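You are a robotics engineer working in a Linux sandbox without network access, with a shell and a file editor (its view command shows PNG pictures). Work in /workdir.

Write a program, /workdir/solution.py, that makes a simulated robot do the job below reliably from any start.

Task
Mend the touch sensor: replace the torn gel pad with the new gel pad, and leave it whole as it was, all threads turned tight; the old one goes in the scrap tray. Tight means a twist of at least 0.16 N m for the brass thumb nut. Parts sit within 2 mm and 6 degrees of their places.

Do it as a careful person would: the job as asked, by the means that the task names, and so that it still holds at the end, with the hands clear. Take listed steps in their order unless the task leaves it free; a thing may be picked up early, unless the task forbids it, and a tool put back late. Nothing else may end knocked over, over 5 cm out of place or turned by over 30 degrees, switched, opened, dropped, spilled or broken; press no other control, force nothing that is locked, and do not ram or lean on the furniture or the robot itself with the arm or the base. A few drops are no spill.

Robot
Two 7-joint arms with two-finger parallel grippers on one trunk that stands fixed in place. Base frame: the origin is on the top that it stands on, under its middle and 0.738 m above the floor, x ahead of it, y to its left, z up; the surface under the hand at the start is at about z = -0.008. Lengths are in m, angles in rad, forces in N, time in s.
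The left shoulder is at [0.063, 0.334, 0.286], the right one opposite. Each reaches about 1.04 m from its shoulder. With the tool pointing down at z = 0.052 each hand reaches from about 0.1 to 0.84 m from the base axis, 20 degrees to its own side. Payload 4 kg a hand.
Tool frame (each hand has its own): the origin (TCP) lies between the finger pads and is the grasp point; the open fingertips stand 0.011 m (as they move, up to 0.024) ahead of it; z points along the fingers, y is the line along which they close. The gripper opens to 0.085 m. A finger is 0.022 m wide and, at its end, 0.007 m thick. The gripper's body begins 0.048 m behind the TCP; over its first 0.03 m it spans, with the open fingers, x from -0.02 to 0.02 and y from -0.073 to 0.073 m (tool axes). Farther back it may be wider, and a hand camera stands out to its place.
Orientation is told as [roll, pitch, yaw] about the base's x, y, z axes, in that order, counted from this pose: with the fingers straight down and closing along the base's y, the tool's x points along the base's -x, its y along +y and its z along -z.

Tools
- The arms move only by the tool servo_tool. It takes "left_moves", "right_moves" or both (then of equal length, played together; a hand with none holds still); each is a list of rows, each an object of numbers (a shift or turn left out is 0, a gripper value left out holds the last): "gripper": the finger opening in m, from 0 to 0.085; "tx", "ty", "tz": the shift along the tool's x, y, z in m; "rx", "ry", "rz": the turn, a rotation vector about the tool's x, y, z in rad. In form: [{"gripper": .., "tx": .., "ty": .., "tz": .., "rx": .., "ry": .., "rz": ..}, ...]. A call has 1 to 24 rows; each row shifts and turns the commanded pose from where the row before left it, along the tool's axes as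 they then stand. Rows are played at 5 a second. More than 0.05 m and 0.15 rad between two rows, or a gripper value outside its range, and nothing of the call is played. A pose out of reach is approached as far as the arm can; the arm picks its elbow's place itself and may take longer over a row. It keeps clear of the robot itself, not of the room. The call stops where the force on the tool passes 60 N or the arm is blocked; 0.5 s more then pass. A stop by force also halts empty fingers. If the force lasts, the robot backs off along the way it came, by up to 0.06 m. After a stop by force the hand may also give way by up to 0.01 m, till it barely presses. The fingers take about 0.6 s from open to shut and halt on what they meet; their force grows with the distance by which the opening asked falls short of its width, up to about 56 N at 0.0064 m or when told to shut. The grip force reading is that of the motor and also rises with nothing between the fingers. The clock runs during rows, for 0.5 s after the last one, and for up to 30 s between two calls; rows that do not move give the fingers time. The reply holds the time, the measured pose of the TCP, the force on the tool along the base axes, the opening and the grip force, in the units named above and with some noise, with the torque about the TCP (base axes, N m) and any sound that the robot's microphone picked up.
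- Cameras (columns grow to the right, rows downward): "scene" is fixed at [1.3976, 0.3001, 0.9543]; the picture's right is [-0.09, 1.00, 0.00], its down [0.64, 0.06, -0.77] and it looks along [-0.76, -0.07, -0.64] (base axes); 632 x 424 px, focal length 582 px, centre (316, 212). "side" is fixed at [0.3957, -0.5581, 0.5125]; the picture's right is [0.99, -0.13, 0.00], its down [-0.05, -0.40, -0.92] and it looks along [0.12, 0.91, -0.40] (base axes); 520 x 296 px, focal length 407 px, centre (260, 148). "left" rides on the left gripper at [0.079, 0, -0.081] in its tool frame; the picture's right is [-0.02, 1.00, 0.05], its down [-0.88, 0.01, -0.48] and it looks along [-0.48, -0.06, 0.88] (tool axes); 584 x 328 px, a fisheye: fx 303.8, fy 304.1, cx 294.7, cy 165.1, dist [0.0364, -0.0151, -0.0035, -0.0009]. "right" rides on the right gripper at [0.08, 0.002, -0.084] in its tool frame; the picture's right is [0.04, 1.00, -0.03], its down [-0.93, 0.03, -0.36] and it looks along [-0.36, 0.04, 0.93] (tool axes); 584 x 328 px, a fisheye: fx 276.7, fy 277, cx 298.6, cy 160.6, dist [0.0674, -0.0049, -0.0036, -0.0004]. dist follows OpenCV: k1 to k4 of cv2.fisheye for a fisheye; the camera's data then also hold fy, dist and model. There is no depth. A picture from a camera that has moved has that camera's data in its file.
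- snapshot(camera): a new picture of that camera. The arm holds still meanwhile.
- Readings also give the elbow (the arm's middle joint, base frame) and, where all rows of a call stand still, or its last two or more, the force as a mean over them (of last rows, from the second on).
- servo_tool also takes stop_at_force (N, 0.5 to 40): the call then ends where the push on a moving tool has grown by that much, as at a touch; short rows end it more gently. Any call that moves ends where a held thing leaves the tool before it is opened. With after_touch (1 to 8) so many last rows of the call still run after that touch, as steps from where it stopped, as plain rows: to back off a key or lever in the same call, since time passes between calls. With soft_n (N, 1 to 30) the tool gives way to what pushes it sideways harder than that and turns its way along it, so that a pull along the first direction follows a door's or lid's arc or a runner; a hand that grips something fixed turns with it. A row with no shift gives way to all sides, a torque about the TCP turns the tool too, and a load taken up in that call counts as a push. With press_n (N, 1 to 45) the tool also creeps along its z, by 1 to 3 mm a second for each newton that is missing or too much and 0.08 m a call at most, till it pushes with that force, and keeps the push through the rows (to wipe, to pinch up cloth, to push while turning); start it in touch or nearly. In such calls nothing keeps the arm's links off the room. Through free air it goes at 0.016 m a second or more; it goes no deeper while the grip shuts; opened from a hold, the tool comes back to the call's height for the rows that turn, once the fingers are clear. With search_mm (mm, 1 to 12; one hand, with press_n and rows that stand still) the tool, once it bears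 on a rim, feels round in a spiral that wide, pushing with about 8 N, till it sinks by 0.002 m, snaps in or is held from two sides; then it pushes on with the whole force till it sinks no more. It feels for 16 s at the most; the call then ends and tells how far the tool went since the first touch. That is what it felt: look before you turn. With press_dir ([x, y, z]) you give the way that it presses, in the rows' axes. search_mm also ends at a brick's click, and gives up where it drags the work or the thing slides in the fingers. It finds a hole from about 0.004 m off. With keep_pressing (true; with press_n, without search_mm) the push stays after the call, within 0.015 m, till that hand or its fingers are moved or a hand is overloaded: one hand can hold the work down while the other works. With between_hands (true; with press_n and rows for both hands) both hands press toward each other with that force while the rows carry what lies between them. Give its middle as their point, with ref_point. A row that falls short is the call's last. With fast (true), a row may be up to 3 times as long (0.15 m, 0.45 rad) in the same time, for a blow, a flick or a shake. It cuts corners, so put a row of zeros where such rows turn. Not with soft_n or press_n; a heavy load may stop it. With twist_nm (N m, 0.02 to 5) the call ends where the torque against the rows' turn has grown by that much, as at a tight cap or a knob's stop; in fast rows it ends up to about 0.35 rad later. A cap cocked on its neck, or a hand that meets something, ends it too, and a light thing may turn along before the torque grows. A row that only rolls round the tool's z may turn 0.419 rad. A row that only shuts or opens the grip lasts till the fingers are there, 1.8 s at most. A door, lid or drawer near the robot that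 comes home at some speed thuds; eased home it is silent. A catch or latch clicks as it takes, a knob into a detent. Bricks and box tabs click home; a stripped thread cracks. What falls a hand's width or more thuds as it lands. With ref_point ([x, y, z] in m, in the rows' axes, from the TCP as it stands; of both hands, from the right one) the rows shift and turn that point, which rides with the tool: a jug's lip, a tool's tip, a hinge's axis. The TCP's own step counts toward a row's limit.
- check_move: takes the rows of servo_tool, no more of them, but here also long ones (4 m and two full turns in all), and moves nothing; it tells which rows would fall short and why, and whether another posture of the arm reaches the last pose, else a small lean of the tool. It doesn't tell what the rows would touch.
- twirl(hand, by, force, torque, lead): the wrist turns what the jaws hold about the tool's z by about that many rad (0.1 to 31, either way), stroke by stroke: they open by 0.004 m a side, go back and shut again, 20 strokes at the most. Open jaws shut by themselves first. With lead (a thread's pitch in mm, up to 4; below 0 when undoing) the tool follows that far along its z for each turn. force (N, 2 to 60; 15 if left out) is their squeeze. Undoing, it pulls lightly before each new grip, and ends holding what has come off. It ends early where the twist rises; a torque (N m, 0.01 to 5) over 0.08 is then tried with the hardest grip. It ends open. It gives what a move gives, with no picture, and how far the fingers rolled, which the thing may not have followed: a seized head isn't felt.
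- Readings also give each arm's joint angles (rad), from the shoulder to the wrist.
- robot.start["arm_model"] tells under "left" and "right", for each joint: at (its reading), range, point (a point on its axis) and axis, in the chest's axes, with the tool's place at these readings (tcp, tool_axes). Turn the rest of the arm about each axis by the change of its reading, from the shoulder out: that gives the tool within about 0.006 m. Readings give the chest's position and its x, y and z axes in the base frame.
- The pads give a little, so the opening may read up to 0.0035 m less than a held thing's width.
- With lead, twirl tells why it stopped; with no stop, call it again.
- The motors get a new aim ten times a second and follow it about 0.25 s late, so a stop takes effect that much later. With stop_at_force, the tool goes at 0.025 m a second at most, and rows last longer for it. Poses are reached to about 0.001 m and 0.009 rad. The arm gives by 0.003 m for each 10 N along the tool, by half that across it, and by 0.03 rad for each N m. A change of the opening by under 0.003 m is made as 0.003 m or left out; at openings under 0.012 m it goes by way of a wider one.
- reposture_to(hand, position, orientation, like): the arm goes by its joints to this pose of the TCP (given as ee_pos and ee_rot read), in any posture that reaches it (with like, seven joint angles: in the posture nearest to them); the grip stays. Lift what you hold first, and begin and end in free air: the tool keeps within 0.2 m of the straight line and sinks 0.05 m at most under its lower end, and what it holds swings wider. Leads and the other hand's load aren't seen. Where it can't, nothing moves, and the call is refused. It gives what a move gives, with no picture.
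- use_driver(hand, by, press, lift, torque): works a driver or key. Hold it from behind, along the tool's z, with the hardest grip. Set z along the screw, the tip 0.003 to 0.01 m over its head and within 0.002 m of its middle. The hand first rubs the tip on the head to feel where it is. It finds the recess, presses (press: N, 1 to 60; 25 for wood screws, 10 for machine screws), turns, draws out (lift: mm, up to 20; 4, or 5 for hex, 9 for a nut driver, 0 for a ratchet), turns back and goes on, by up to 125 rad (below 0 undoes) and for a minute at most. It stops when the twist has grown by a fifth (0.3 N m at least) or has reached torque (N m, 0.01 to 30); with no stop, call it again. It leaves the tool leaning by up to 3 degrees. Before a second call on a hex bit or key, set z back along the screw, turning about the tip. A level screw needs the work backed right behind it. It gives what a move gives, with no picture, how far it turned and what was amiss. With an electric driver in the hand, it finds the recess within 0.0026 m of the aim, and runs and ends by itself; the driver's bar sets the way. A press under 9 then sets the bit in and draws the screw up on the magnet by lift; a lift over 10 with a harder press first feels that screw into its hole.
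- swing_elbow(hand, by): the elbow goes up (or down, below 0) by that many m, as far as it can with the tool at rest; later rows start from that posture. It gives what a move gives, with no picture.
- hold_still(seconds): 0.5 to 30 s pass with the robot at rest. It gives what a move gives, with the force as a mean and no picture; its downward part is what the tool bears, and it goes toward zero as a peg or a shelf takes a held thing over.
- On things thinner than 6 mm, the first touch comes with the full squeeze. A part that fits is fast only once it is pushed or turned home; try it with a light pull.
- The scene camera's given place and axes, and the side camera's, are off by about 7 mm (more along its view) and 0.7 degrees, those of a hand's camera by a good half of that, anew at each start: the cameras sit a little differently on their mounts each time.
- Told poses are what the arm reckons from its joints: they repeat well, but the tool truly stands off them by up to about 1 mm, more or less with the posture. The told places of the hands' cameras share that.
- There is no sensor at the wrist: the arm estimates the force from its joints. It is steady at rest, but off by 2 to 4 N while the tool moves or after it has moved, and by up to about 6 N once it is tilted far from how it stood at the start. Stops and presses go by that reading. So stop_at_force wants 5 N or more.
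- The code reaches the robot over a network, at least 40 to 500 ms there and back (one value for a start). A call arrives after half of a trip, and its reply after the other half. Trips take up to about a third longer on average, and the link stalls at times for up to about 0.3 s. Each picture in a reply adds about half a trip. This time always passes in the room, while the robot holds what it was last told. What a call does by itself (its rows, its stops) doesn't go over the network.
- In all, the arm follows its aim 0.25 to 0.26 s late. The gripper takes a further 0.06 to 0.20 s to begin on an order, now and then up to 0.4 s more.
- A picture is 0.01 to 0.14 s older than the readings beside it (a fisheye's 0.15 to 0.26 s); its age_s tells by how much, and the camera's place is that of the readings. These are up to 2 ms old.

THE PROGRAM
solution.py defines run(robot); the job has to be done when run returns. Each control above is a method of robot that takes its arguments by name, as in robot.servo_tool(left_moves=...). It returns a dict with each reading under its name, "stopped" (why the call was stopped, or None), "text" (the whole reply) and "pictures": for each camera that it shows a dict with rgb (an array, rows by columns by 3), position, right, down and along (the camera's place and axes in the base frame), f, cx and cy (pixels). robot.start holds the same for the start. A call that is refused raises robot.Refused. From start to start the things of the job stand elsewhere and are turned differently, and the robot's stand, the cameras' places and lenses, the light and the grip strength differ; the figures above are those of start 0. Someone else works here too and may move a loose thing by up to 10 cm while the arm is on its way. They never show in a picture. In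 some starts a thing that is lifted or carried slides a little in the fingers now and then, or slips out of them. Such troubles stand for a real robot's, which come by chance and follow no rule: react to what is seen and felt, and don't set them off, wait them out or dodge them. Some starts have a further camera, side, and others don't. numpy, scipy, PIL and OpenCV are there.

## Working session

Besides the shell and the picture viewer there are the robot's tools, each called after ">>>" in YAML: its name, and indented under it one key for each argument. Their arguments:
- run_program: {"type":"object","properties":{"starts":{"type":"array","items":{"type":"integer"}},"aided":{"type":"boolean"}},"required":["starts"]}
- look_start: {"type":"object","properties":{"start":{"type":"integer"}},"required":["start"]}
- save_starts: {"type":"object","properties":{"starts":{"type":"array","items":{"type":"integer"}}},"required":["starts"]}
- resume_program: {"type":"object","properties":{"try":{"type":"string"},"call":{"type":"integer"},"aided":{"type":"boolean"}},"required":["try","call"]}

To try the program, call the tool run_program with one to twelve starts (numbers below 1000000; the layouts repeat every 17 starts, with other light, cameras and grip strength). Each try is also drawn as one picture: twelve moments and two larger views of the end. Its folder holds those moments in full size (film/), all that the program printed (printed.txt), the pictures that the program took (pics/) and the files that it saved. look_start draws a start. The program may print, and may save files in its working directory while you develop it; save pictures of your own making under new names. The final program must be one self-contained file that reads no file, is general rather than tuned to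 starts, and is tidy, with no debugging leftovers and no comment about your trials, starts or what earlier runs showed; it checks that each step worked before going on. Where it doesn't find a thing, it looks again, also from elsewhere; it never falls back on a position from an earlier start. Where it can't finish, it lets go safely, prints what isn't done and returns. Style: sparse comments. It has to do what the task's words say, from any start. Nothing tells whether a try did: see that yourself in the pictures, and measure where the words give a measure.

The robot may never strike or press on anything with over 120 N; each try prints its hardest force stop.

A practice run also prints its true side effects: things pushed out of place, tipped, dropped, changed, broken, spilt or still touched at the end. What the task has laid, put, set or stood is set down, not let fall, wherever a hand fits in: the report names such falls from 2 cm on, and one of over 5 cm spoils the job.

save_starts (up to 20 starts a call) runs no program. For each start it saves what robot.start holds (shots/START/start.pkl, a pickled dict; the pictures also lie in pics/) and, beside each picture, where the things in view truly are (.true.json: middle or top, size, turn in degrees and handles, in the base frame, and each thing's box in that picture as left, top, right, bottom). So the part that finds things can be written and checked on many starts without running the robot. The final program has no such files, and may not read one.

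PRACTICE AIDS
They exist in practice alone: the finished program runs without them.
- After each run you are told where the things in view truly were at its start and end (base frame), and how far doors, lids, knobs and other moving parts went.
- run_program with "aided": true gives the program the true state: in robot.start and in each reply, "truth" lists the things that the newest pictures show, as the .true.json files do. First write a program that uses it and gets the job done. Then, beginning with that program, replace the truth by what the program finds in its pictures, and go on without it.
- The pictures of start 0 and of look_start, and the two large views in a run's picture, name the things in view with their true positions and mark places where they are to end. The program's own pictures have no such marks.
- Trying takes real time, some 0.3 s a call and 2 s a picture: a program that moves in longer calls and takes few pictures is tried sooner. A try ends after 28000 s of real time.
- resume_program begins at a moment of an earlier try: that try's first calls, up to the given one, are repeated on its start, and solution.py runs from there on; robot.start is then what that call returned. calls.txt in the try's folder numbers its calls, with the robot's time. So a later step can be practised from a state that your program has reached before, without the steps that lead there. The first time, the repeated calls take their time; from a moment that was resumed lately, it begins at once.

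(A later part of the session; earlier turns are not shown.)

```bash
cd /workdir && cat src/g_bench.py
```

```text
# ---------------------------------------------------------------- the bench: what is where, and ways across it

class Bench:
    def __init__(self, robot):
        self.robot = robot
        self.arms = [Arm(robot, "left"), Arm(robot, "right")]
        self.feet = [np.zeros(3), *(arm.shoulder * [1, 1, 0] for arm in self.arms)]
        self.arm = self.main_arm = self.table = self.tray = self.held = self.grasp = None
        self.base, self.hood = Part("base", "base"), Part("dust hood", "hood")
        self.nuts = [Part("first thumb nut", "nut"), Part("second thumb nut", "nut")]
        self.plate, self.ring = Part("clamp plate", "plate"), Part("light ring", "ring")
        self.torn, self.new = Part("torn gel pad", "pad"), Part("new gel pad", "pad")
        self.parts = [self.base, self.hood, *self.nuts, self.plate, self.ring, self.torn, self.new]
        self.sights, self.shunned, self.barred = [], [], []

    @property
    def ground(self):
        return self.base.pose[2, 3]

    def solids(self, without=None):
        found = [solid for part in self.parts if part.pose is not None and part not in (without, self.held)
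                 for solid in part.solids()]
        return found + (tray_solids(*self.tray) if self.tray else [])

    def hand_points(self, poses, gap):
        points = np.vstack([Arm.BEHIND_HAND, *(lattice(b, 0.012) for b in hand_boxes(gap))])
        return np.vstack([apply(T, points) for T in poses])

    def moving_points(self, poses, gap):
        load = [apply(T @ inv(self.grasp.pose), self.held.body) for T in poses if self.held]
        return np.vstack([self.hand_points(poses, gap), *load])

    def hazard(self, points):
        return self.table.read(self.table.hazard, points) if self.table else np.full(len(points), TALLEST)

    def route(self, goal, gap):
        """Up, across and down to the goal, as low as is clear."""
        start = self.arm.aim
        if apart(start, goal) < 0.006 and turn_between(start, goal) < 0.1:
            return [at_height(start, max(start[2, 3], goal[2, 3])), goal]
        way = self.arm.sweep(at_height(start, 0), at_height(goal, 0))
        points = self.moving_points(way, max(gap, self.arm.gap))
        below = np.maximum(tops(points, grown(self.solids(), (0.015, 0.015, 0))), self.hazard(points))
        unforeseen = TALLEST_LOOSE - 0.015 if apart(start, goal) > 0.06 else 0.01
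        height = max((np.maximum(below, unforeseen) - points[:, 2]).max() + 0.02, min(start[2, 3], goal[2, 3]))
        heights = np.linspace(max(height, start[2, 3]), max(height, goal[2, 3]), len(way))
        return [*(raised(T, z) for T, z in zip(way, heights)), goal]

    def risk(self, pose, gap):
        points = self.hand_points([pose], gap)
        return max(0, (self.hazard(points) - points[:, 2]).max())

    def clear_poses(self, options, gap, without=None, margin=0.0):
        """The (cost, tool pose) options that meet no known thing, the best first; nearing the unknown costs extra."""
        solids = grown(self.solids(without), (3 * MM, 3 * MM, 0))

        def extra(pose):
            low = raised(pose, -margin)
            points, risk = self.hand_points([low], gap), self.risk(low, gap)
            below = np.maximum(tops(points, solids), self.ground if self.table else -1)
            stops = sum(apart(pose, T) < 0.04 and turn_between(pose, T) < 0.35 for T in self.barred)
            if (points[:, 2] < below - MM).any() or risk > (0 if margin else 0.06) or stops > 1:
                return np.inf
            return 20 * np.ceil(risk / 0.015) + 300 * stops

        return best_first(options, extra)

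    def attainable(self, options, gap, without=None, margin=0.0):
        """Those of the clear poses that the arm can get to."""
        for _, pose in itertools.islice(self.clear_poses(options, gap, without, margin), 30):
            if self.arm.can_follow(self.route(pose, gap)):
                note(self.risk(pose, gap) > 0 and ("   risk", self.risk(pose, gap)))
                yield pose

    def in_reach(self, poses):
        return [(0, pose) for pose in poses if np.isfinite(self.arm.strain(pose))]

    @contextmanager
    def heading_for(self, goal):
        """Remember a pose that the arm is kept from reaching."""
        try:
            yield
        except Trouble:
            if not self.arm.dropped:
                self.barred.append(goal)
            raise

    def go(self, goal, gap=None):
        arm, width = self.arm, gap or self.arm.gap
        way = self.route(goal, width)[:-1]
        lowest = self.moving_points([goal], width)[:, 2].min()
        wary = min(max(self.risk(goal, width), TALLEST_LOOSE - lowest), way[-1][2, 3] - goal[2, 3])
        with self.heading_for(goal):
            while len(way) > 2 and abs(arm.twist(goal) - arm.twist(arm.aim)) + 4 * apart(goal, arm.aim) > 1:
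                arm.move(*way[:8], gap=gap)
                arm.raise_elbow()
                way = way[8:] or way[-1:]
            arm.move(*way, raised(goal, wary), gap=gap, rest=2)
            if lean_of(goal) > 0.7:
                arm.raise_elbow(0.5)
            if wary > MM and arm.move(goal, step=5 * MM, rest=2, touch=10):
                raise self.bumped()

    def bumped(self):
        """The hand met something: keep off that place, and look for the loose things anew."""
        self.shunned.append((level(self.arm.pose[:3, 3]), box(0.05, 0.05, -MM, 0)))
        for part in self.parts:
            part.strayed |= part.pose is not None and part is not self.torn and not part.seated
        return Trouble("something is in the hand's way")

    def look(self, point, distance, twist, lean=0.35, aside=0.0):
        """A picture of a place from about that distance and side, or None."""
        arm = self.arm
        gap = None if self.held else 0.085
        if not self.held:
            arm.untangle()
        back = frame(-apply(arm.mount, np.array([aside, -0.12, 1]) * distance))
        poses = [raised(tool(point, arm.bearing(point) + np.pi + twist + turn, lean + nod) @ back, higher)
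                 for higher, nod, turn in itertools.product((0, 0.06, 0.13), (0, 0.25, -0.35, -0.7), (0, -0.5, 0.5))]
        for pose in itertools.islice(self.attainable(self.in_reach(poses), gap or arm.gap, margin=0.02), 3):
            try:
                self.go(pose, gap)
                return arm.view()
            except Trouble:
                if self.held:
                    raise
        return None

    def looks(self, point, distance, *angles):
        return filter(None, (self.look(point, distance, *np.atleast_1d(angle)) for angle in angles))

    # ------------------------------------------------------------ the sensor

    def place_of(self, part):
        side = 2 * self.nuts.index(part) - 1 if part.kind == "nut" else 0
        return side * STUD_X, 0, part.drawing.get("seat", 0)

    def add_sights(self, views):
        shown = [self.hood] if self.hood.seated else [self.plate, *self.nuts]
        for view, part in itertools.product(views, [self.base, *shown]):
            others = [] if part is self.hood else grown(self.solids(part), (0, 0, -MM))
            self.sights.append((view, part, self.place_of(part), others))

    def set_sensor(self, pose, scale):
        for part in self.parts:
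            built_in = part is not self.new and part.pose is part.seat
            part.resize(scale)
            part.seat = pose @ frame(np.array(self.place_of(part)) * scale * MM)
            if built_in:
                part.pose = part.seat

    def fit_sensor(self, free, reaches):
        pose = fit(self.sights, self.base.pose, free, reaches)
        self.set_sensor(pose, self.base.scale)
        scores = [agreement(view, part, part.seat, others) for view, part, _, others in self.sights]
        note("sensor", pose[:3, 3], np.degrees(yaw_of(pose)), self.base.scale, self.arm.fix[:3, 3], turn_of(self.arm.fix), np.round(scores, 2))
        return np.mean(scores)

    def rough_places(self):
        yield from hood_places([View(p) for p in self.robot.start["pictures"].values()])[:2]
        for arm in self.arms:
            arm.stow()
        cameras = self.robot.start["pictures"]
        yield from hood_places([View(self.robot.snapshot(camera=c)["pictures"][c]) for c in cameras])[:3]

    def use(self, arm):
        for other in self.arms:
            if other is not arm:
                other.stow()
        if arm is not self.arm or arm.stowed:
            arm.unstow()
        self.arm = arm

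    def find_sensor(self):
        """Find the closed sensor from high up; gives the pictures."""
        for place in self.rough_places():
            self.main_arm = min(self.arms, key=lambda arm: abs(norm((place - arm.shoulder)[:2]) - 0.45))
            self.use(self.main_arm)
            views = list(self.looks(place, 0.37, 0, (-1.1, 0.35, 0.25), (1.1, 0.35, 0.25)))
            for view in views:
                outline_seen = footprint(view, "orange", 0.043, 0.093, (0.095, 0.055), (0.145, 0.095))
                if outline_seen is None:
                    continue
                self.arm.fix[:], self.sights = np.eye(4), []
                self.set_sensor(at_height(outline_seen[0], -0.005), outline_seen[1][0] / 0.119)
                self.add_sights([view])
                self.fit_sensor(FLAT + (2,) + SCALE, (10, 6, 4))
                self.sights = []
                self.add_sights(views)
                if self.fit_sensor(FLAT + (2,) + SCALE + MOUNT, (16, 12, 8, 5, 3, 2, 2)) > 0.6:
                    return views
        raise Trouble("the sensor was not found")

    def touch_table(self):
        """The table's height where the shut fingers meet it."""
        arm = self.arm
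        spots = [(cost, spot @ tool(UP * (tip_reach(0) + 0.03), 0)) for cost, spot in self.free_spots(self.nuts[0])]
        poses = [(cost + arm.strain(T), T) for cost, T in spots]
        for pose in itertools.islice(self.attainable(poses, 0, margin=0.03), 0, 12, 4):
            self.go(pose, 0.0)
            arm.move(raised(pose, -0.023), step=0.005, touch=10)
            touched = arm.touch_down(raised(pose, -0.03), step=MM, early=-1)
            height = arm.pose[2, 3] - tip_reach(0)
            note("table", height, self.ground)
            if touched and abs(height - self.ground) < 5 * MM:
                return height
        raise Trouble("the table was not felt where it was seen")

    def measure_studs(self):
        first = len(self.sights)
        self.add_sights(self.looks(self.plate.pose[:3, 3], 0.17, (-1.2, 0), (0, 0), (1.2, 0)))
        self.fit_sensor(FLAT + SCALE + MOUNT, (4, 3, 2, 2))
        self.sights = [sight for sight in self.sights[first:] if sight[1] is not self.base]
        if not self.sights or self.fit_sensor(FLAT, (3, 2, 2)) < 0.5:
            raise Trouble("the clamp plate and its nuts were not seen under the hood")

    def survey(self):
        """Pictures from several sides and a touch fix the sensor's pose and size, and the camera's mount."""
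        self.table = self.tray = None
        views = self.find_sensor()
        self.spot_tray(views)
        self.table = Table(views, self.base.pose, self.solids())
        self.add_sights(self.looks(apply(self.hood.pose, (0, 0, 0.02)), 0.22,
                                   (1.3, -0.1), (0, 0.35, 0.5), (0, 0.35, -0.5), (-1.3, -0.1)))
        self.fit_sensor(FLAT + (2,) + SCALE + MOUNT, (8, 5, 3, 2, 2))
        self.set_sensor(at_height(self.base.pose, self.touch_table()), self.base.scale)
        self.fit_sensor(FLAT + SCALE + MOUNT, (5, 3, 2, 2))
        self.find(self.new, self.base.pose[:3, 3], views)
        if not self.spot_tray(views):
            self.find_tray()
        views += self.looks(self.tray[0][:3, 3], 0.45, 0.9, -0.6)
        self.table = Table(views, self.base.pose, self.solids())
        note(dump(self, views))

    # ------------------------------------------------------------ loose things

    def spot_costs(self, part, centres):
        """Near the sensor is best, by a free way, well within reach and well away from the table's edge."""
        table, sensor = self.table, self.base.pose[:3, 3]
        ways = np.linspace(sensor, centres, 20)
        loose = [solid for solid in self.solids(part) if apart(solid[0], self.base.pose) > 0.05]
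        loose = tops(table.grid, grown(loose, min(0.026, part.size[1] / 2))) > -0.5
        passing = table.read(loose * 1.0, ways).mean(0)
        cramped = np.min([norm(ways - foot) / min(0.13, norm(sensor - foot)) for foot in self.feet], (0, 1))
        reach = norm((centres - self.arm.shoulder)[:, :2])
        # The top certainly spans what stands on it.
        known = np.vstack([self.feet, *(apply(T, corners(b)) for T, b in self.solids())])
        span = cv2.convexHull(np.float32(known[:, :2]))
        beyond = np.array([-cv2.pointPolygonTest(span, tuple(map(float, c[:2])), True) for c in centres])
        # The robot stands amid the top, so its edge is on the sensor's other side. A dropped hood rolls that far.
        across = self.base.pose[:3, 1]
        outward = (centres - sensor) @ across * np.sign(sensor @ across) + 0.02
        excesses = [1 - cramped, abs(reach - 0.46) - 0.14, beyond, 0.1 - table.read(table.inside, centres), outward]
        weights = [30, 30, 10, 12, 50 if part is self.hood else 4]
        return (4 + 8 * passing) * norm(centres - sensor) + weights @ np.maximum(0, excesses)

    def free_spots(self, part):
        table = self.table
        solids = self.solids(part) + (grown(self.new.solids(), 0.03) if part is self.hood else [])
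        free = table.mask & (tops(table.grid, grown(solids + self.shunned, table.CELL)) < -0.5)
        for foot in self.feet:
            free &= norm(table.grid - foot) > 0.1
        room = ndimage.distance_transform_edt(free) * table.CELL
        centres = table.grid[::3, ::3][room[::3, ::3] > 0.025] * [1, 1, 0] + self.ground * UP
        costs, rim, spots = self.spot_costs(part, centres), lattice(box(*part.size[:2] / 2, 0, 0), 0.015), []
        for yaw in yaw_of(self.base.pose) + all_round(8):
            margin = table.read(room, centres[:, None] + apply(level((0, 0, 0), yaw), rim)).min(1)
            total = costs + 100 * np.maximum(0, 0.032 - margin) + 100 * (margin < 0.015)
            total += 30 * np.maximum(0, 0.13 - margin) * part.toppled
            chosen = np.argsort(total).take(2 ** np.arange(10) - 1, mode="clip")
            spots += [(total[k], level(centres[k], yaw)) for k in chosen if total[k] < 100]
        return spots

    def scan(self, centre, distance):
        """Pictures of a place from several sides, then of the table around it."""
        yield from self.looks(centre, distance, 0, 1.2)
        yield from self.looks(centre, 0.45, -1.2, 0)
        for bearing in all_round(6):
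            point = apply(level(centre, bearing), (0.27, 0, 0))
            if self.table.read(self.table.outside, point[None])[0] < 0.08:
                yield from self.looks(point, 0.4, 0)

    def spot_tray(self, views):
        for view in views:
            tray = footprint(view, "yellow", self.ground + 0.004, self.ground + 0.026, (0.11, 0.08), (0.19, 0.14))
            if tray:
                self.tray = tray
                note("tray", tray[0][:3, 3], np.degrees(yaw_of(tray[0])), tray[1])
                return True
        return False

    def find_tray(self):
        if not self.spot_tray(self.scan((self.tray[0] if self.tray else self.base.pose)[:3, 3], 0.36)):
            raise Trouble("the scrap tray was not found")

    def fallen(self, view, part, pixel, heights, radius=0.035):
        """Rough poses of the part, lying anyhow near that pixel on things of those heights."""
        others, (upright, *tilted) = self.solids(part), part.postures()
        ways = [*itertools.product(heights, tilted), *((z + dz, upright) for z in heights for dz in (0, 0.012, 0.024))]
        found = []
        for z, posture in ways:
            rise = apply(posture, part.middle)[2]
            found += search(view, part, view.on_plane(pixel, z + rise) - rise * UP, posture, radius, others, 3)
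        return cheapest(found)[:40 if part.thin else 10]

    def support(self, part, pose):
        return max(self.ground, *tops(apply(pose, part.face), self.solids(part)))

    def deck(self, part):
        """The height of the sensor's top as it is built up now."""
        return tops(apply(self.base.pose, [(0, 0.021, 0)]), self.solids(part))[0]

    def likeliest(self, views, part, poses):
        """(cost, pose) of those poses that the views bear out; it costs more to float or be sunk into something."""
        others, found = self.solids(part), []
        for pose in poses:
            score = min(agreement(view, part, pose, others) for view in views)
            body = apply(pose, part.body)
            air = (body[:, 2] - np.maximum(tops(body, grown(others, (-2 * MM, -2 * MM, 0))), self.ground)).min()
            doubt = 0.04 * (tilt_of(pose) > 0.3)
            if doubt or apart(pose, part.seat) > 3 * MM:
                doubt += np.clip((abs(air) - MM) * (40 if len(views) > 1 else 5), 0, 0.2)
            if (score > max(0.5, 0.45 + doubt) and body[:, 2].min() > self.ground - (0.006 if len(views) > 1 else 0.03)
                    and min(least_agreement(view, part, pose, others) for view in views) > 0.35):
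                found.append((doubt - score, pose))
        note("   likeliest", len(views), part.name, [(round(-s, 2), apply(T, part.middle), round(np.degrees(tilt_of(T)))) for s, T in sorted(found, key=lambda i: i[0])[:3]])
        return found

    def sightings(self, view, part, centre):
        """(cost, pose) for the ways in which the part may be lying in this picture."""
        others = self.solids(part)
        found = search(view, part, [*centre[:2], self.ground], np.eye(4), 0.75 * view.eye[2], others, 12)
        poses = [fit_part([view], part, T, others) for _, T in found if self.could_lie(part, T)]
        alike = [s for s in others if part.colour in ("pale", "metal") or apart(s[0], self.base.pose) > 0.01]
        rough = self.fallen(view, part, view.project(self.plate.seat[:3, 3]), [self.deck(part)])
        rough += self.fallen(view, part, view.project(self.base.pose[:3, 3] + 0.02 * UP), [self.ground], 0.12)
        for pixel in self.table.patches(view, part, grown(alike, 2 * MM))[:3]:
            rough += self.fallen(view, part, pixel, [self.ground])
        poses += [fit_part([view], part, T, others, free=FREE) for T in (part.seat, *rough) if self.could_lie(part, T)]
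        return self.likeliest([view], part, [T for T in poses if looks_like(view, part, T, others)])

    def could_lie(self, part, pose):
        """Amid bare table, not where it was grasped for in vain, not inside the sensor, and not where its twin is."""
        middle, face = apply(pose, part.middle), apply(pose, part.face)
        around = middle + np.array(circle(norm(part.size[:2]) / 2 / MM + 22, 0))[:, :3] * MM
        others = [other for other in self.parts if other is not part and other.pose is not None]
        sensor = [solid for other in others if other.seated for solid in other.solids()]
        twins = [apply(other.pose, other.middle) for other in others if other.kind == part.kind]
        return ((self.table.read(self.table.outside, around) < 0.004).mean() > 0.2
                and sum(apart(pose, T) < 0.01 and abs(tilt_of(pose) - tilt_of(T)) < 0.3 for T in part.missed) < 2
                and (tops(face, sensor) < face[:, 2] + 0.003).mean() > 0.7
                and all(norm(middle[:2] - twin[:2]) > 0.012 for twin in twins))

    def confirm(self, part, pose):
        """Take a close look from two sides, and if the part is there or near by, keep its pose."""
        others, middle = self.solids(part), apply(pose, part.middle)
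        views, rough, heights = [], [pose], [self.ground]
        reaches = (4, 3, 2, 2) if part.small else (7, 5, 3, 2, 2) if part.thin else (12, 8, 5, 3, 2)
        if apart(pose, self.base.pose) < 0.1:
            rough += [part.seat]
            heights += [self.ground + self.base.boxes[0, 1, 2], self.deck(part)]
        for view in self.looks(middle, 0.2, (-0.7, 0.05), (0.7, 0.05)):
            views.append(view)
            rough += self.fallen(view, part, view.project(middle), heights)
        poses = (fit_part(views, part, T, others, free=FREE, reaches=reaches) for T in rough if views)
        poses = [T for T in poses if self.could_lie(part, T) and all(self.right_one(view, part, T) for view in views)]
        poses = cheapest(self.likeliest(views, part, poses))
        if not poses:
            return False
        pose = self.levelled(views, part, self.top_up(part, poses[0]))
        if part.pose is not None and np.trace((inv(part.pose) @ pose)[:2, :2]) < 0:
            pose = pose @ level((0, 0, 0), np.pi)
        part.pose, part.strayed = pose, False
        note("   confirm", part.name, pose[:3, 3], np.degrees([yaw_of(pose), tilt_of(pose)]))
        return True

    def top_up(self, part, pose):
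        """Both faces of a thin part look alike. One that has tipped off the sensor has its top away from it."""
        away = (pose - self.base.pose)[:3, 3]
        if part.thin and pose[:3, 2] @ (UP + 0.25 * away / norm(away)) < 0:
            return pose @ frame(2 * part.middle, (np.pi, 0, 0))
        return pose

    def levelled(self, views, part, pose):
        """The pose laid on its nearest face, at the height of its seat or support if near, where the views allow."""
        others = self.solids(part)

        def score(T):
            return min(agreement(view, part, T, others) for view in views)

        if part.kind == "nut":
            pose = pose @ level((0, 0, 0), np.arctan2(pose[2, 1], pose[2, 0]))
        up = pose[2, :3]
        face, angle = np.sign(up) * (abs(up) == abs(up).max()), np.arccos(min(1, abs(up).max()))
        if angle * part.size[0] > 0.01:
            return pose
        laid = pose @ frame(part.middle, np.cross(face, up) / np.sinc(angle / np.pi)) @ frame(-part.middle)
        foot = apply(laid, part.body)[:, 2].min()
        heights = (part.seat[2, 3], 2 * MM), (self.support(part, laid), 4 * MM), (foot, MM)
        fits = (fit_part(views, part, raised(laid, z - foot), others) for z, slack in heights if abs(z - foot) < slack)
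        return next((T for T in fits if score(T) > score(pose) - 0.15), pose)

    def right_one(self, view, part, pose):
        upright = tilt_of(pose) < 0.5
        if upright and part.kind == "pad" and shows_tear(view, part, pose) != (part is self.torn):
            return False
        if upright and part.kind == "nut" and shows_neck(view, part, pose):
            return False
        return looks_like(view, part, pose, self.solids(part))

    def find(self, part, centre, views=()):
        tried = []
        for batch in itertools.chain([views], zip(self.scan(centre, 0.3))):
            before = len(tried)
            for pose in cheapest(item for view in batch for item in self.sightings(view, part, centre)):
                near = [apart(pose, other) < 0.025 for other in tried]
                if len(tried) < before + 2 and sum(near) < 3 and not any(near[before:]):
                    if self.confirm(part, pose):
                        return
                    tried.append(pose)
        raise Lost(f"the {part.name} was not found")

    def take_stock(self):
        for part in self.parts:
            if part.strayed and not self.confirm(part, part.pose):
                self.find(part, part.pose[:3, 3])
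```

```bash
cd /workdir && cat src/e_find.py && cat dev/t34.py dev/util.py dev/resume.py dev/build.py dev/ed.py
```

```text
# ---------------------------------------------------------------- finding things

def coloured(rgb, colour):
    hsv = cv2.cvtColor(np.float32(rgb).reshape(-1, 1, 3) / 255, cv2.COLOR_RGB2HSV)
    hue, saturation, value = np.moveaxis(hsv.reshape(np.shape(rgb)), -1, 0)
    if colour == "pale":
        return (saturation < 0.33) & (value > 0.28)
    if colour == "metal":
        return ~coloured(rgb, "green") & (saturation < 0.65) & (value > 0.28)
    low, high, least = {"orange": (10, 37, 0.55), "reddish": (0, 38, 0.42), "yellow": (34, 70, 0.55),
                        "green": (105, 178, 0.25), "brass": (25, 66, 0.3)}[colour]
    match = (hue > low) & (hue < high) & (saturation > least) & (value > 0.1)
    return match | (value > 0.93) if colour == "brass" else match


def blobs(view, colour):
    mask = coloured(cv2.GaussianBlur(view.rgb, (0, 0), 0.8), colour).astype(np.uint8)
    mask = cv2.morphologyEx(mask, cv2.MORPH_OPEN, np.ones((3, 3)))
    contours, _ = cv2.findContours(mask, cv2.RETR_EXTERNAL, cv2.CHAIN_APPROX_NONE)
    return sorted((c for c in contours if cv2.contourArea(c) > 100), key=cv2.contourArea, reverse=True)


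def hood_places(views):
    """Rough places of orange things of the hood's size, the likeliest first."""
    found = []
    for view in views:
        for blob in blobs(view, "orange"):
            place = view.on_plane(blob[:, 0].mean(0), 0.075)
            area = cv2.contourArea(blob) * (norm(place - view.eye) / view.focal[0]) ** 2
            if 0.003 < area < 0.018 and norm(place) < 1.0:
                around = place + lattice(box(0.015, 0.015, -0.01, 0.01), 0.01)
                votes = sum((coloured(colours_at(v, v.project(around)), "orange") & v.sees(around)).mean()
                            for v in views)
                found.append((-votes * min(area, 0.007) ** 2, place))
    places = []
    for place in cheapest(found):
        if all(norm(place - other) > 0.07 for other in places):
            places.append(place)
    return places


def footprint(view, colour, foot, top, smallest, largest):
    """Pose and size of an upright coloured box that is wholly in view, or None."""
    for blob in blobs(view, colour):
        if not view.covers(blob[:, 0]).all():
            continue
        low, high = (cv2.convexHull(np.float32(view.on_plane(blob[:, 0], z)[:, :2] / MM)) for z in (foot, top))
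        area, common = cv2.intersectConvexConvex(low, high)
        if area <= 0:
            continue
        centre, sides, degrees = cv2.minAreaRect(common)
        size = np.sort(sides)[::-1] * MM
        if (size > smallest).all() and (size < largest).all() and area > 0.85 * np.prod(sides):
            yaw = np.radians(degrees + (90 if sides[0] < sides[1] else 0))
            return level((centre[0] * MM, centre[1] * MM, foot), yaw), size
    return None


def edge_field(view, grid, others):
    """Edge directions, as doubled angles, of the picture laid flat on the grid."""
    pixels = np.float32(view.project(grid))
    image = cv2.GaussianBlur(cv2.remap(view.rgb, pixels, None, cv2.INTER_LINEAR), (0, 0), 0.8)
    gradient = cv2.Sobel(image, -1, 1, 0) / 8 + 1j * cv2.Sobel(image, -1, 0, 1) / 8
    field = (gradient ** 2).sum(-1) / ((np.abs(gradient) ** 2).sum(-1) + 80)
    coarse = view.sees(grid[::3, ::3], others)
    seen = np.kron(coarse, np.ones((3, 3)))[:len(grid), :len(grid)] * view.covers(pixels, 4)
    return np.float32(field.real * seen), np.float32(field.imag * seen)


def search(view, part, spot, posture, radius, others, keep):
    """Turn and slide the part about a spot to where its outline meets the most edges; gives (cost, pose)."""
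    yaws = all_round(2 * int(10 + 200 * part.size[0]))
    if abs(posture[2, 2]) > 0.999:
        yaws = yaws[:1 if part.kind == "nut" else len(yaws) // 2]
    guesses = [level(spot, yaw) @ posture for yaw in yaws]
    centre = apply(guesses[0], part.middle)
    cell = max(1.1 * norm(centre - view.eye) / view.focal[0], part.size[0] / 55)
    shifts = int(radius / cell)
    grid = square_grid(centre, radius + 1.2 * norm(part.size), cell)
    real, imaginary = edge_field(view, grid, others)
    span, found = 2 * shifts + 1, []
    for guess in guesses:
        points, R = apply(guess, part.points), guess[:3, :3]
        index = rim_seen(view.eye, part, guess)
        index = index[::max(1, len(index) // 50)]
        edge_on = part.thin and abs(R[:, 2] @ (centre - view.eye)) < 0.35 * norm(centre - view.eye)
        if len(index) < 12 or edge_on:
            continue
        flat, ahead = (view.eye + (p - view.eye) * (centre[2] - view.eye[2]) / (p[:, 2:] - view.eye[2])
                       for p in (points[index], points[index] + part.tangents[index] @ R.T * MM))
        angles = 2 * np.arctan2(*(ahead - flat).T[1::-1]) + np.pi
        cells = np.clip(np.round((flat - grid[0, 0]) / cell).astype(int) - shifts, 0, len(grid) - span)
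        score = np.zeros((span, span), np.float32)
        for (j, i, _), angle in zip(cells, np.float32(angles)):
            score += real[i:i + span, j:j + span] * np.cos(angle)
            score += imaginary[i:i + span, j:j + span] * np.sin(angle)
        for _ in range(max(2, keep // len(guesses))):
            _, peak, _, (j, i) = cv2.minMaxLoc(score)
            found.append((peak / len(index), frame(((j - shifts) * cell, (i - shifts) * cell, 0)) @ guess))
            cv2.circle(score, (j, i), 8, -99, -1)
    kept = []
    for peak, pose in sorted(found, key=lambda item: -item[0]):
        if sum(apart(pose, other) < 0.01 for _, other in kept) < 3 and looks_like(view, part, pose, others):
            kept.append((-peak, pose))
            if len(kept) == keep:
                break
    return kept


def looks_like(view, part, pose, others=()):
    points = part.lit_face(pose)
    points = points[view.sees(points, others)]
    return len(points) > 2 and coloured(colours_at(view, view.project(points)), part.colour).mean() > 0.65


def shows_tear(view, pad, pose):
    points = apply(pose, lattice(box(10, 5, 24, 24), 1) * pad.scale * MM)
    grey = colours_at(view, view.project(points)).mean(-1)
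    return np.percentile(grey, 6) < 0.65 * np.percentile(grey, 70)


def shows_neck(view, nut, pose):
    """The top of an upright nut is even all the way out from its hole."""
    rings = [np.array(circle(9, 15))[:, :3] * [share, share, 1] for share in np.linspace(0.5, 1, 10)]
    grey = colours_at(view, view.project(apply(pose, np.array(rings) * nut.scale * MM))).mean(-1)
    return np.median(np.ptp(grey, axis=0)) > 0.125 * (grey.mean() + 10)


def tray_solids(pose, size):
    return [(pose, b) for b in (box(*size / 2, -0.004, -0.001), *walls(*size / 2, 0, 0.025, 0.006))]


def tray_shown(view, pose, size, others):
    points = apply(pose, lattice(box(*size / 2 - 0.01, 0, 0), 0.008))
    points = points[view.sees(points, others + grown(view.hand, 0.004))]
    note("   tray shown", len(points), coloured(colours_at(view, view.project(points)), "yellow").mean())
    return len(points) > 10 and coloured(colours_at(view, view.project(points)), "yellow").mean() > 0.75


def plain(view):
    """Pixels without an edge or a strong colour."""
    smooth = cv2.GaussianBlur(view.rgb, (0, 0), 1.5)
    light = np.log(smooth.mean(-1) + 30)
    slope = np.hypot(cv2.Sobel(light, -1, 1, 0), cv2.Sobel(light, -1, 0, 1)) / 8
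    return (slope < 0.03) & (np.ptp(smooth, axis=-1) < 0.3 * smooth.max(-1) + 12)


class Table:
    """Where the bare table top is, as far as it is seen around the sensor."""

    CELL = 0.005

    def __init__(self, views, sensor, solids):
        self.grid = square_grid(sensor[:3, 3], 0.6, self.CELL)
        solids = grown(solids, 0.008)
        near = norm(self.grid - sensor[:3, 3]) < 0.15
        votes = np.zeros(self.grid.shape[:2])
        for view in views:
            pixels = view.project(self.grid)
            seen = view.sees(self.grid, solids + grown(view.hand, 0.004))
            grey = sample(cv2.GaussianBlur(view.rgb.mean(-1), (0, 0), 1.5), pixels)
            usual = np.median(grey[seen & near])
            even = seen & (sample(cv2.erode(np.float32(plain(view)), np.ones((3, 3))), pixels) > 0.5)
            patches, _ = ndimage.label(even & (grey < 2.2 * usual + 20))
            seeds = np.bincount(patches[near & (grey < 1.3 * usual)], minlength=1)
            bare = np.isin(patches, 1 + np.flatnonzero(seeds[1:] > 20))
            votes += bare * 2.0 - seen
        covered = np.all([behind(self.grid, v.eye, grown(solids, 0.012)) for v in views], 0)
        pieces, _ = ndimage.label(ndimage.binary_opening((votes > 0) | covered, iterations=2))
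        self.mask = pieces == pieces[len(pieces) // 2, len(pieces) // 2]
        specks, _ = ndimage.label(~self.mask)
        self.mask |= np.bincount(specks.ravel())[specks] < 25
        self.inside = ndimage.distance_transform_edt(self.mask) * self.CELL
        self.outside = ndimage.distance_transform_edt(~self.mask) * self.CELL
        # What is not bare table may rise like the leaflet does, which leans away from the sensor.
        crossed = self.read(1.0 * (self.inside < 0.02), np.linspace(sensor[:3, 3], self.grid, 60)).mean(0)
        depth = np.maximum(self.outside, crossed * norm(self.grid - sensor[:3, 3]) - 0.025)
        self.hazard = np.where(self.mask, -1, np.minimum(1.6 * (depth - 0.004), TALLEST))

    def read(self, layer, points):
        return sample(layer, (points - self.grid[0, 0]) / self.CELL)

    def patches(self, view, part, solids):
        """Pixels amid patches of the part's colour that stand out on the table, those nearest to its size first."""
        pixels = view.project(self.grid)
        rgb, seen = colours_at(view, pixels), self.mask & view.sees(self.grid, solids + grown(view.hand, 0.004))
        usual = np.median(rgb[seen], 0) if seen.any() else 0
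        labels, count = ndimage.label(seen & coloured(rgb, part.colour) & ((rgb - 1.4 * usual).max(-1) > 10))
        shares = np.bincount(labels.ravel()) * self.CELL ** 2 / np.prod(part.size[:2])
        return cheapest((abs(np.log(shares[k])), pixels[labels == k].mean(0))
                        for k in range(1, count + 1) if 0.15 < shares[k] < 5)


from util import *
job=replay('040_start3056',167)
p=job.plate; print(p.pose[:3,3],p.flat, job.arm.hand)
job.arm=job.main_arm
spots=job.table_spots(p); print(len(spots),[ (round(c,1),np.round(T[:2,3],3)) for c,T in sorted(spots,key=lambda x:x[0])[:5]])
solids=grown(job.solids(p),(3*MM,3*MM,0))
names=[(q.name,s) for q in job.parts if q.pose is not None and q is not p for s in q.solids()]+[('tray',s) for s in tray_solids(*job.tray)]
for g in p.grasps(False):
    T=p.pose@g.pose; s=job.arm.strain(T)
    if not np.isfinite(s) or abs(lean_of(T))>0.25: continue
    pts=job.hand_points([T],g.width+PLAY); hit={n for n,s_ in names if (pts[:,2]<tops(pts,grown([s_],(3*MM,3*MM,0)))-MM).any()}
    print(round(g.width*1000),np.round(g.pose[:3,3]*1000),round(np.degrees(yaw_of(g.pose))),round(lean_of(T),1),round(s,1),'risk',round(job.risk(T,g.width+PLAY),3),hit,round(pts[:,2].min()-job.ground,4),len(job.tool_poses([(0,p.pose)],g)))
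t=job.table; im=np.dstack([t.mask*120,np.clip(t.hazard,0,1)*800,(tops(t.grid,job.solids())>-0.5)*255]); tile([cv2.resize(im.astype(np.uint8),None,fx=3,fy=3,interpolation=0)[::-1]],1)
import json,glob,sys,os,pickle,time
import numpy as np
from PIL import Image
np.set_printoptions(precision=4,suppress=True,linewidth=200)
for f in sorted(glob.glob(os.environ.get('SRC','/workdir/src')+'/*.py')): exec(compile(open(f).read(),f,'exec'))
def loadpic(f):
    p=json.load(open(f[:-4]+'.json')); p['rgb']=np.array(Image.open(f).convert('RGB')); return p
def tile(ims,n,out='/tmp/a.png'):
    h=max(i.shape[0] for i in ims); w=max(i.shape[1] for i in ims)
    W=np.zeros((h*((len(ims)+n-1)//n),w*n,3),np.uint8)
    for k,i in enumerate(ims):
        if i.ndim==2: i=np.dstack([i]*3)
        W[h*(k//n):h*(k//n)+i.shape[0],w*(k%n):w*(k%n)+i.shape[1]]=np.clip(i,0,255)
    Image.fromarray(W).save(out)
def draw(view,items,zoom=2,crop=None):
    im=cv2.resize(view.rgb.astype(np.uint8),None,fx=zoom,fy=zoom,interpolation=cv2.INTER_CUBIC); allp=[]
    for part,pose,others in items:
        i,px,n=outline(view,part,pose,others); allp.append(px)
        for p in px: cv2.circle(im,tuple(np.round(((p+0.5)*zoom-0.5)*16).astype(int)),12,(255,0,255),-1,cv2.LINE_AA,4)
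    if crop:
        c=(view.project(items[0][1][:3,3])*zoom).astype(int)
        x=int(np.clip(c[0]-crop//2,0,im.shape[1]-crop)); y=int(np.clip(c[1]-crop//2,0,max(0,im.shape[0]-crop))); im=im[y:y+crop,x:x+crop]
    return im
class FakeArm:
    def __init__(s,start,hand):
        s.fix=np.eye(4); s.gap=0.085
        T=frame(start[hand+'_ee_pos'],Rotation.from_euler('xyz',start[hand+'_ee_rot']).as_rotvec())@FINGERS_DOWN
        s.mount=inv(T)@View(start['pictures'][hand]).told
    def view(s,f,gap=0.085):
        p=loadpic(f); s.pose=View(p).told@inv(s.mount); s.gap=gap; v=View(p,s); v.tool=s.pose; return v
def truth(s):
    T={}
    for f in glob.glob(f'/workdir/shots/{s%17}/pics/*.true.json'):
        for t in json.load(open(f))['things']:
            if 'centre' in t: T[t['name']]=t
    return T

QUIET=[False]
def note(*a):
    if len(a)==1 and not isinstance(a[0],str):
        if not a[0]: return
        a=a[0]
    if not QUIET[0]: print(" ".join(("%.4f"%x if isinstance(x,float) else str(x)) for x in a).replace("np.float64","").replace("array","").replace("\n"," | "))
def dump(*a): pass
class End(Exception): pass
def unpack(d):
    d=dict(d); d['pictures']={c:{**p,'rgb':cv2.imdecode(np.frombuffer(p['png'],np.uint8),1)} for c,p in d['pictures'].items()}; return d
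class Replay:
    class Refused(Exception): pass
    def __init__(s,run,stop=10**9):
        s.calls=pickle.load(open(f'/workdir/runs/{run}/rec.pkl','rb')); s.start=unpack(s.calls[0][2]); s.n=0; s.stop=stop
    def __getattr__(s,name):
        def call(**k):
            s.n+=1
            if s.n>=len(s.calls) or s.n>s.stop or s.calls[s.n][0]!=name: raise End(f'{s.n} {name}')
            return unpack(s.calls[s.n][2])
        return call
def recorded(run):
    """job (nothing done yet), {call: view}, truth"""
    r=Replay(run); job=Repair(r); views={}; T={}
    for n,(name,k,d) in enumerate(r.calls):
        for t in d.get('truth') or []:
            if 'centre' in t: T.setdefault(t['name'],t)
        if name=='snapshot' and k['camera'] in('left','right'):
            job.arm=job.arms[k['camera']=='right']; v=views[n]=View(unpack(d)['pictures'][k['camera']],job.arm); v.tool=job.arm.pose; v.gap=job.arm.gap; v.truth=[t for t in d.get('truth') or [] if 'centre' in t]
        elif 'left_ee_pos' in d:
            for a in job.arms: a.read(d)
    return job,views,T
def replay(run,stop=10**9,quiet=True):
    """re-run the present program on a recording; gives the job"""
    jobs=[]; old=Repair.__init__
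    def init(s,r): old(s,r); jobs.append(s)
    Repair.__init__=init; QUIET[0]=quiet
    try: globals()['run'](Replay(run,stop))
    except End as e: print('replay ended',e)
    Repair.__init__=old; QUIET[0]=False
    return jobs[0]

# ---- replay a recording, then go on live
_FROM = ("/workdir/runs/022_start155/rec.pkl", 265)
class _Res:
    def __init__(s, robot):
        s.r, s.n, s.Refused = robot, 0, robot.Refused
        s.calls = _pickle.load(open(_FROM[0], "rb")); s.start = s.un(s.calls[0][2])
    def un(s, d):
        d = dict(d); d["pictures"] = {c: {**p, "rgb": cv2.imdecode(np.frombuffer(p["png"], np.uint8), 1)} for c, p in d["pictures"].items()}; return d
    def __getattr__(s, name):
        def call(**k):
            s.n += 1
            if s.n > _FROM[1]: return getattr(s.r, name)(**k)
            assert s.calls[s.n][0] == name, (s.n, name)
            return s.un(s.calls[s.n][2])
        return call
_run2 = run
def run(robot): _run2(_Res(robot))
import glob,sys,re
s=''.join(open(f).read() for f in sorted(glob.glob('/workdir/src/*.py')))
if 'final' in sys.argv:
    s=''.join(l for l in s.splitlines(True) if not l.lstrip().startswith('note('))
else:
    s+=open('/workdir/dev/tail.py').read()
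    for f in sys.argv[1:]: s+=open(f).read()
compile(s,'solution.py','exec')
open('/workdir/solution.py','w').write(s); print(len(s.splitlines()),'lines')
class F:
    def __init__(s,n): s.p='/workdir/src/'+n; s.s=open(s.p).read()
    def r(s,a,b):
        assert s.s.count(a)==1,(s.s.count(a),a); s.s=s.s.replace(a,b); s.w(); return s
    def cut(s,a,b,new=''):
        i=s.s.index(a); j=s.s.index(b,i+1); old=s.s[i:j]; s.s=s.s[:i]+new+s.s[j:]; s.w(); return old
    def w(s): open(s.p,'w').write(s.s)
```

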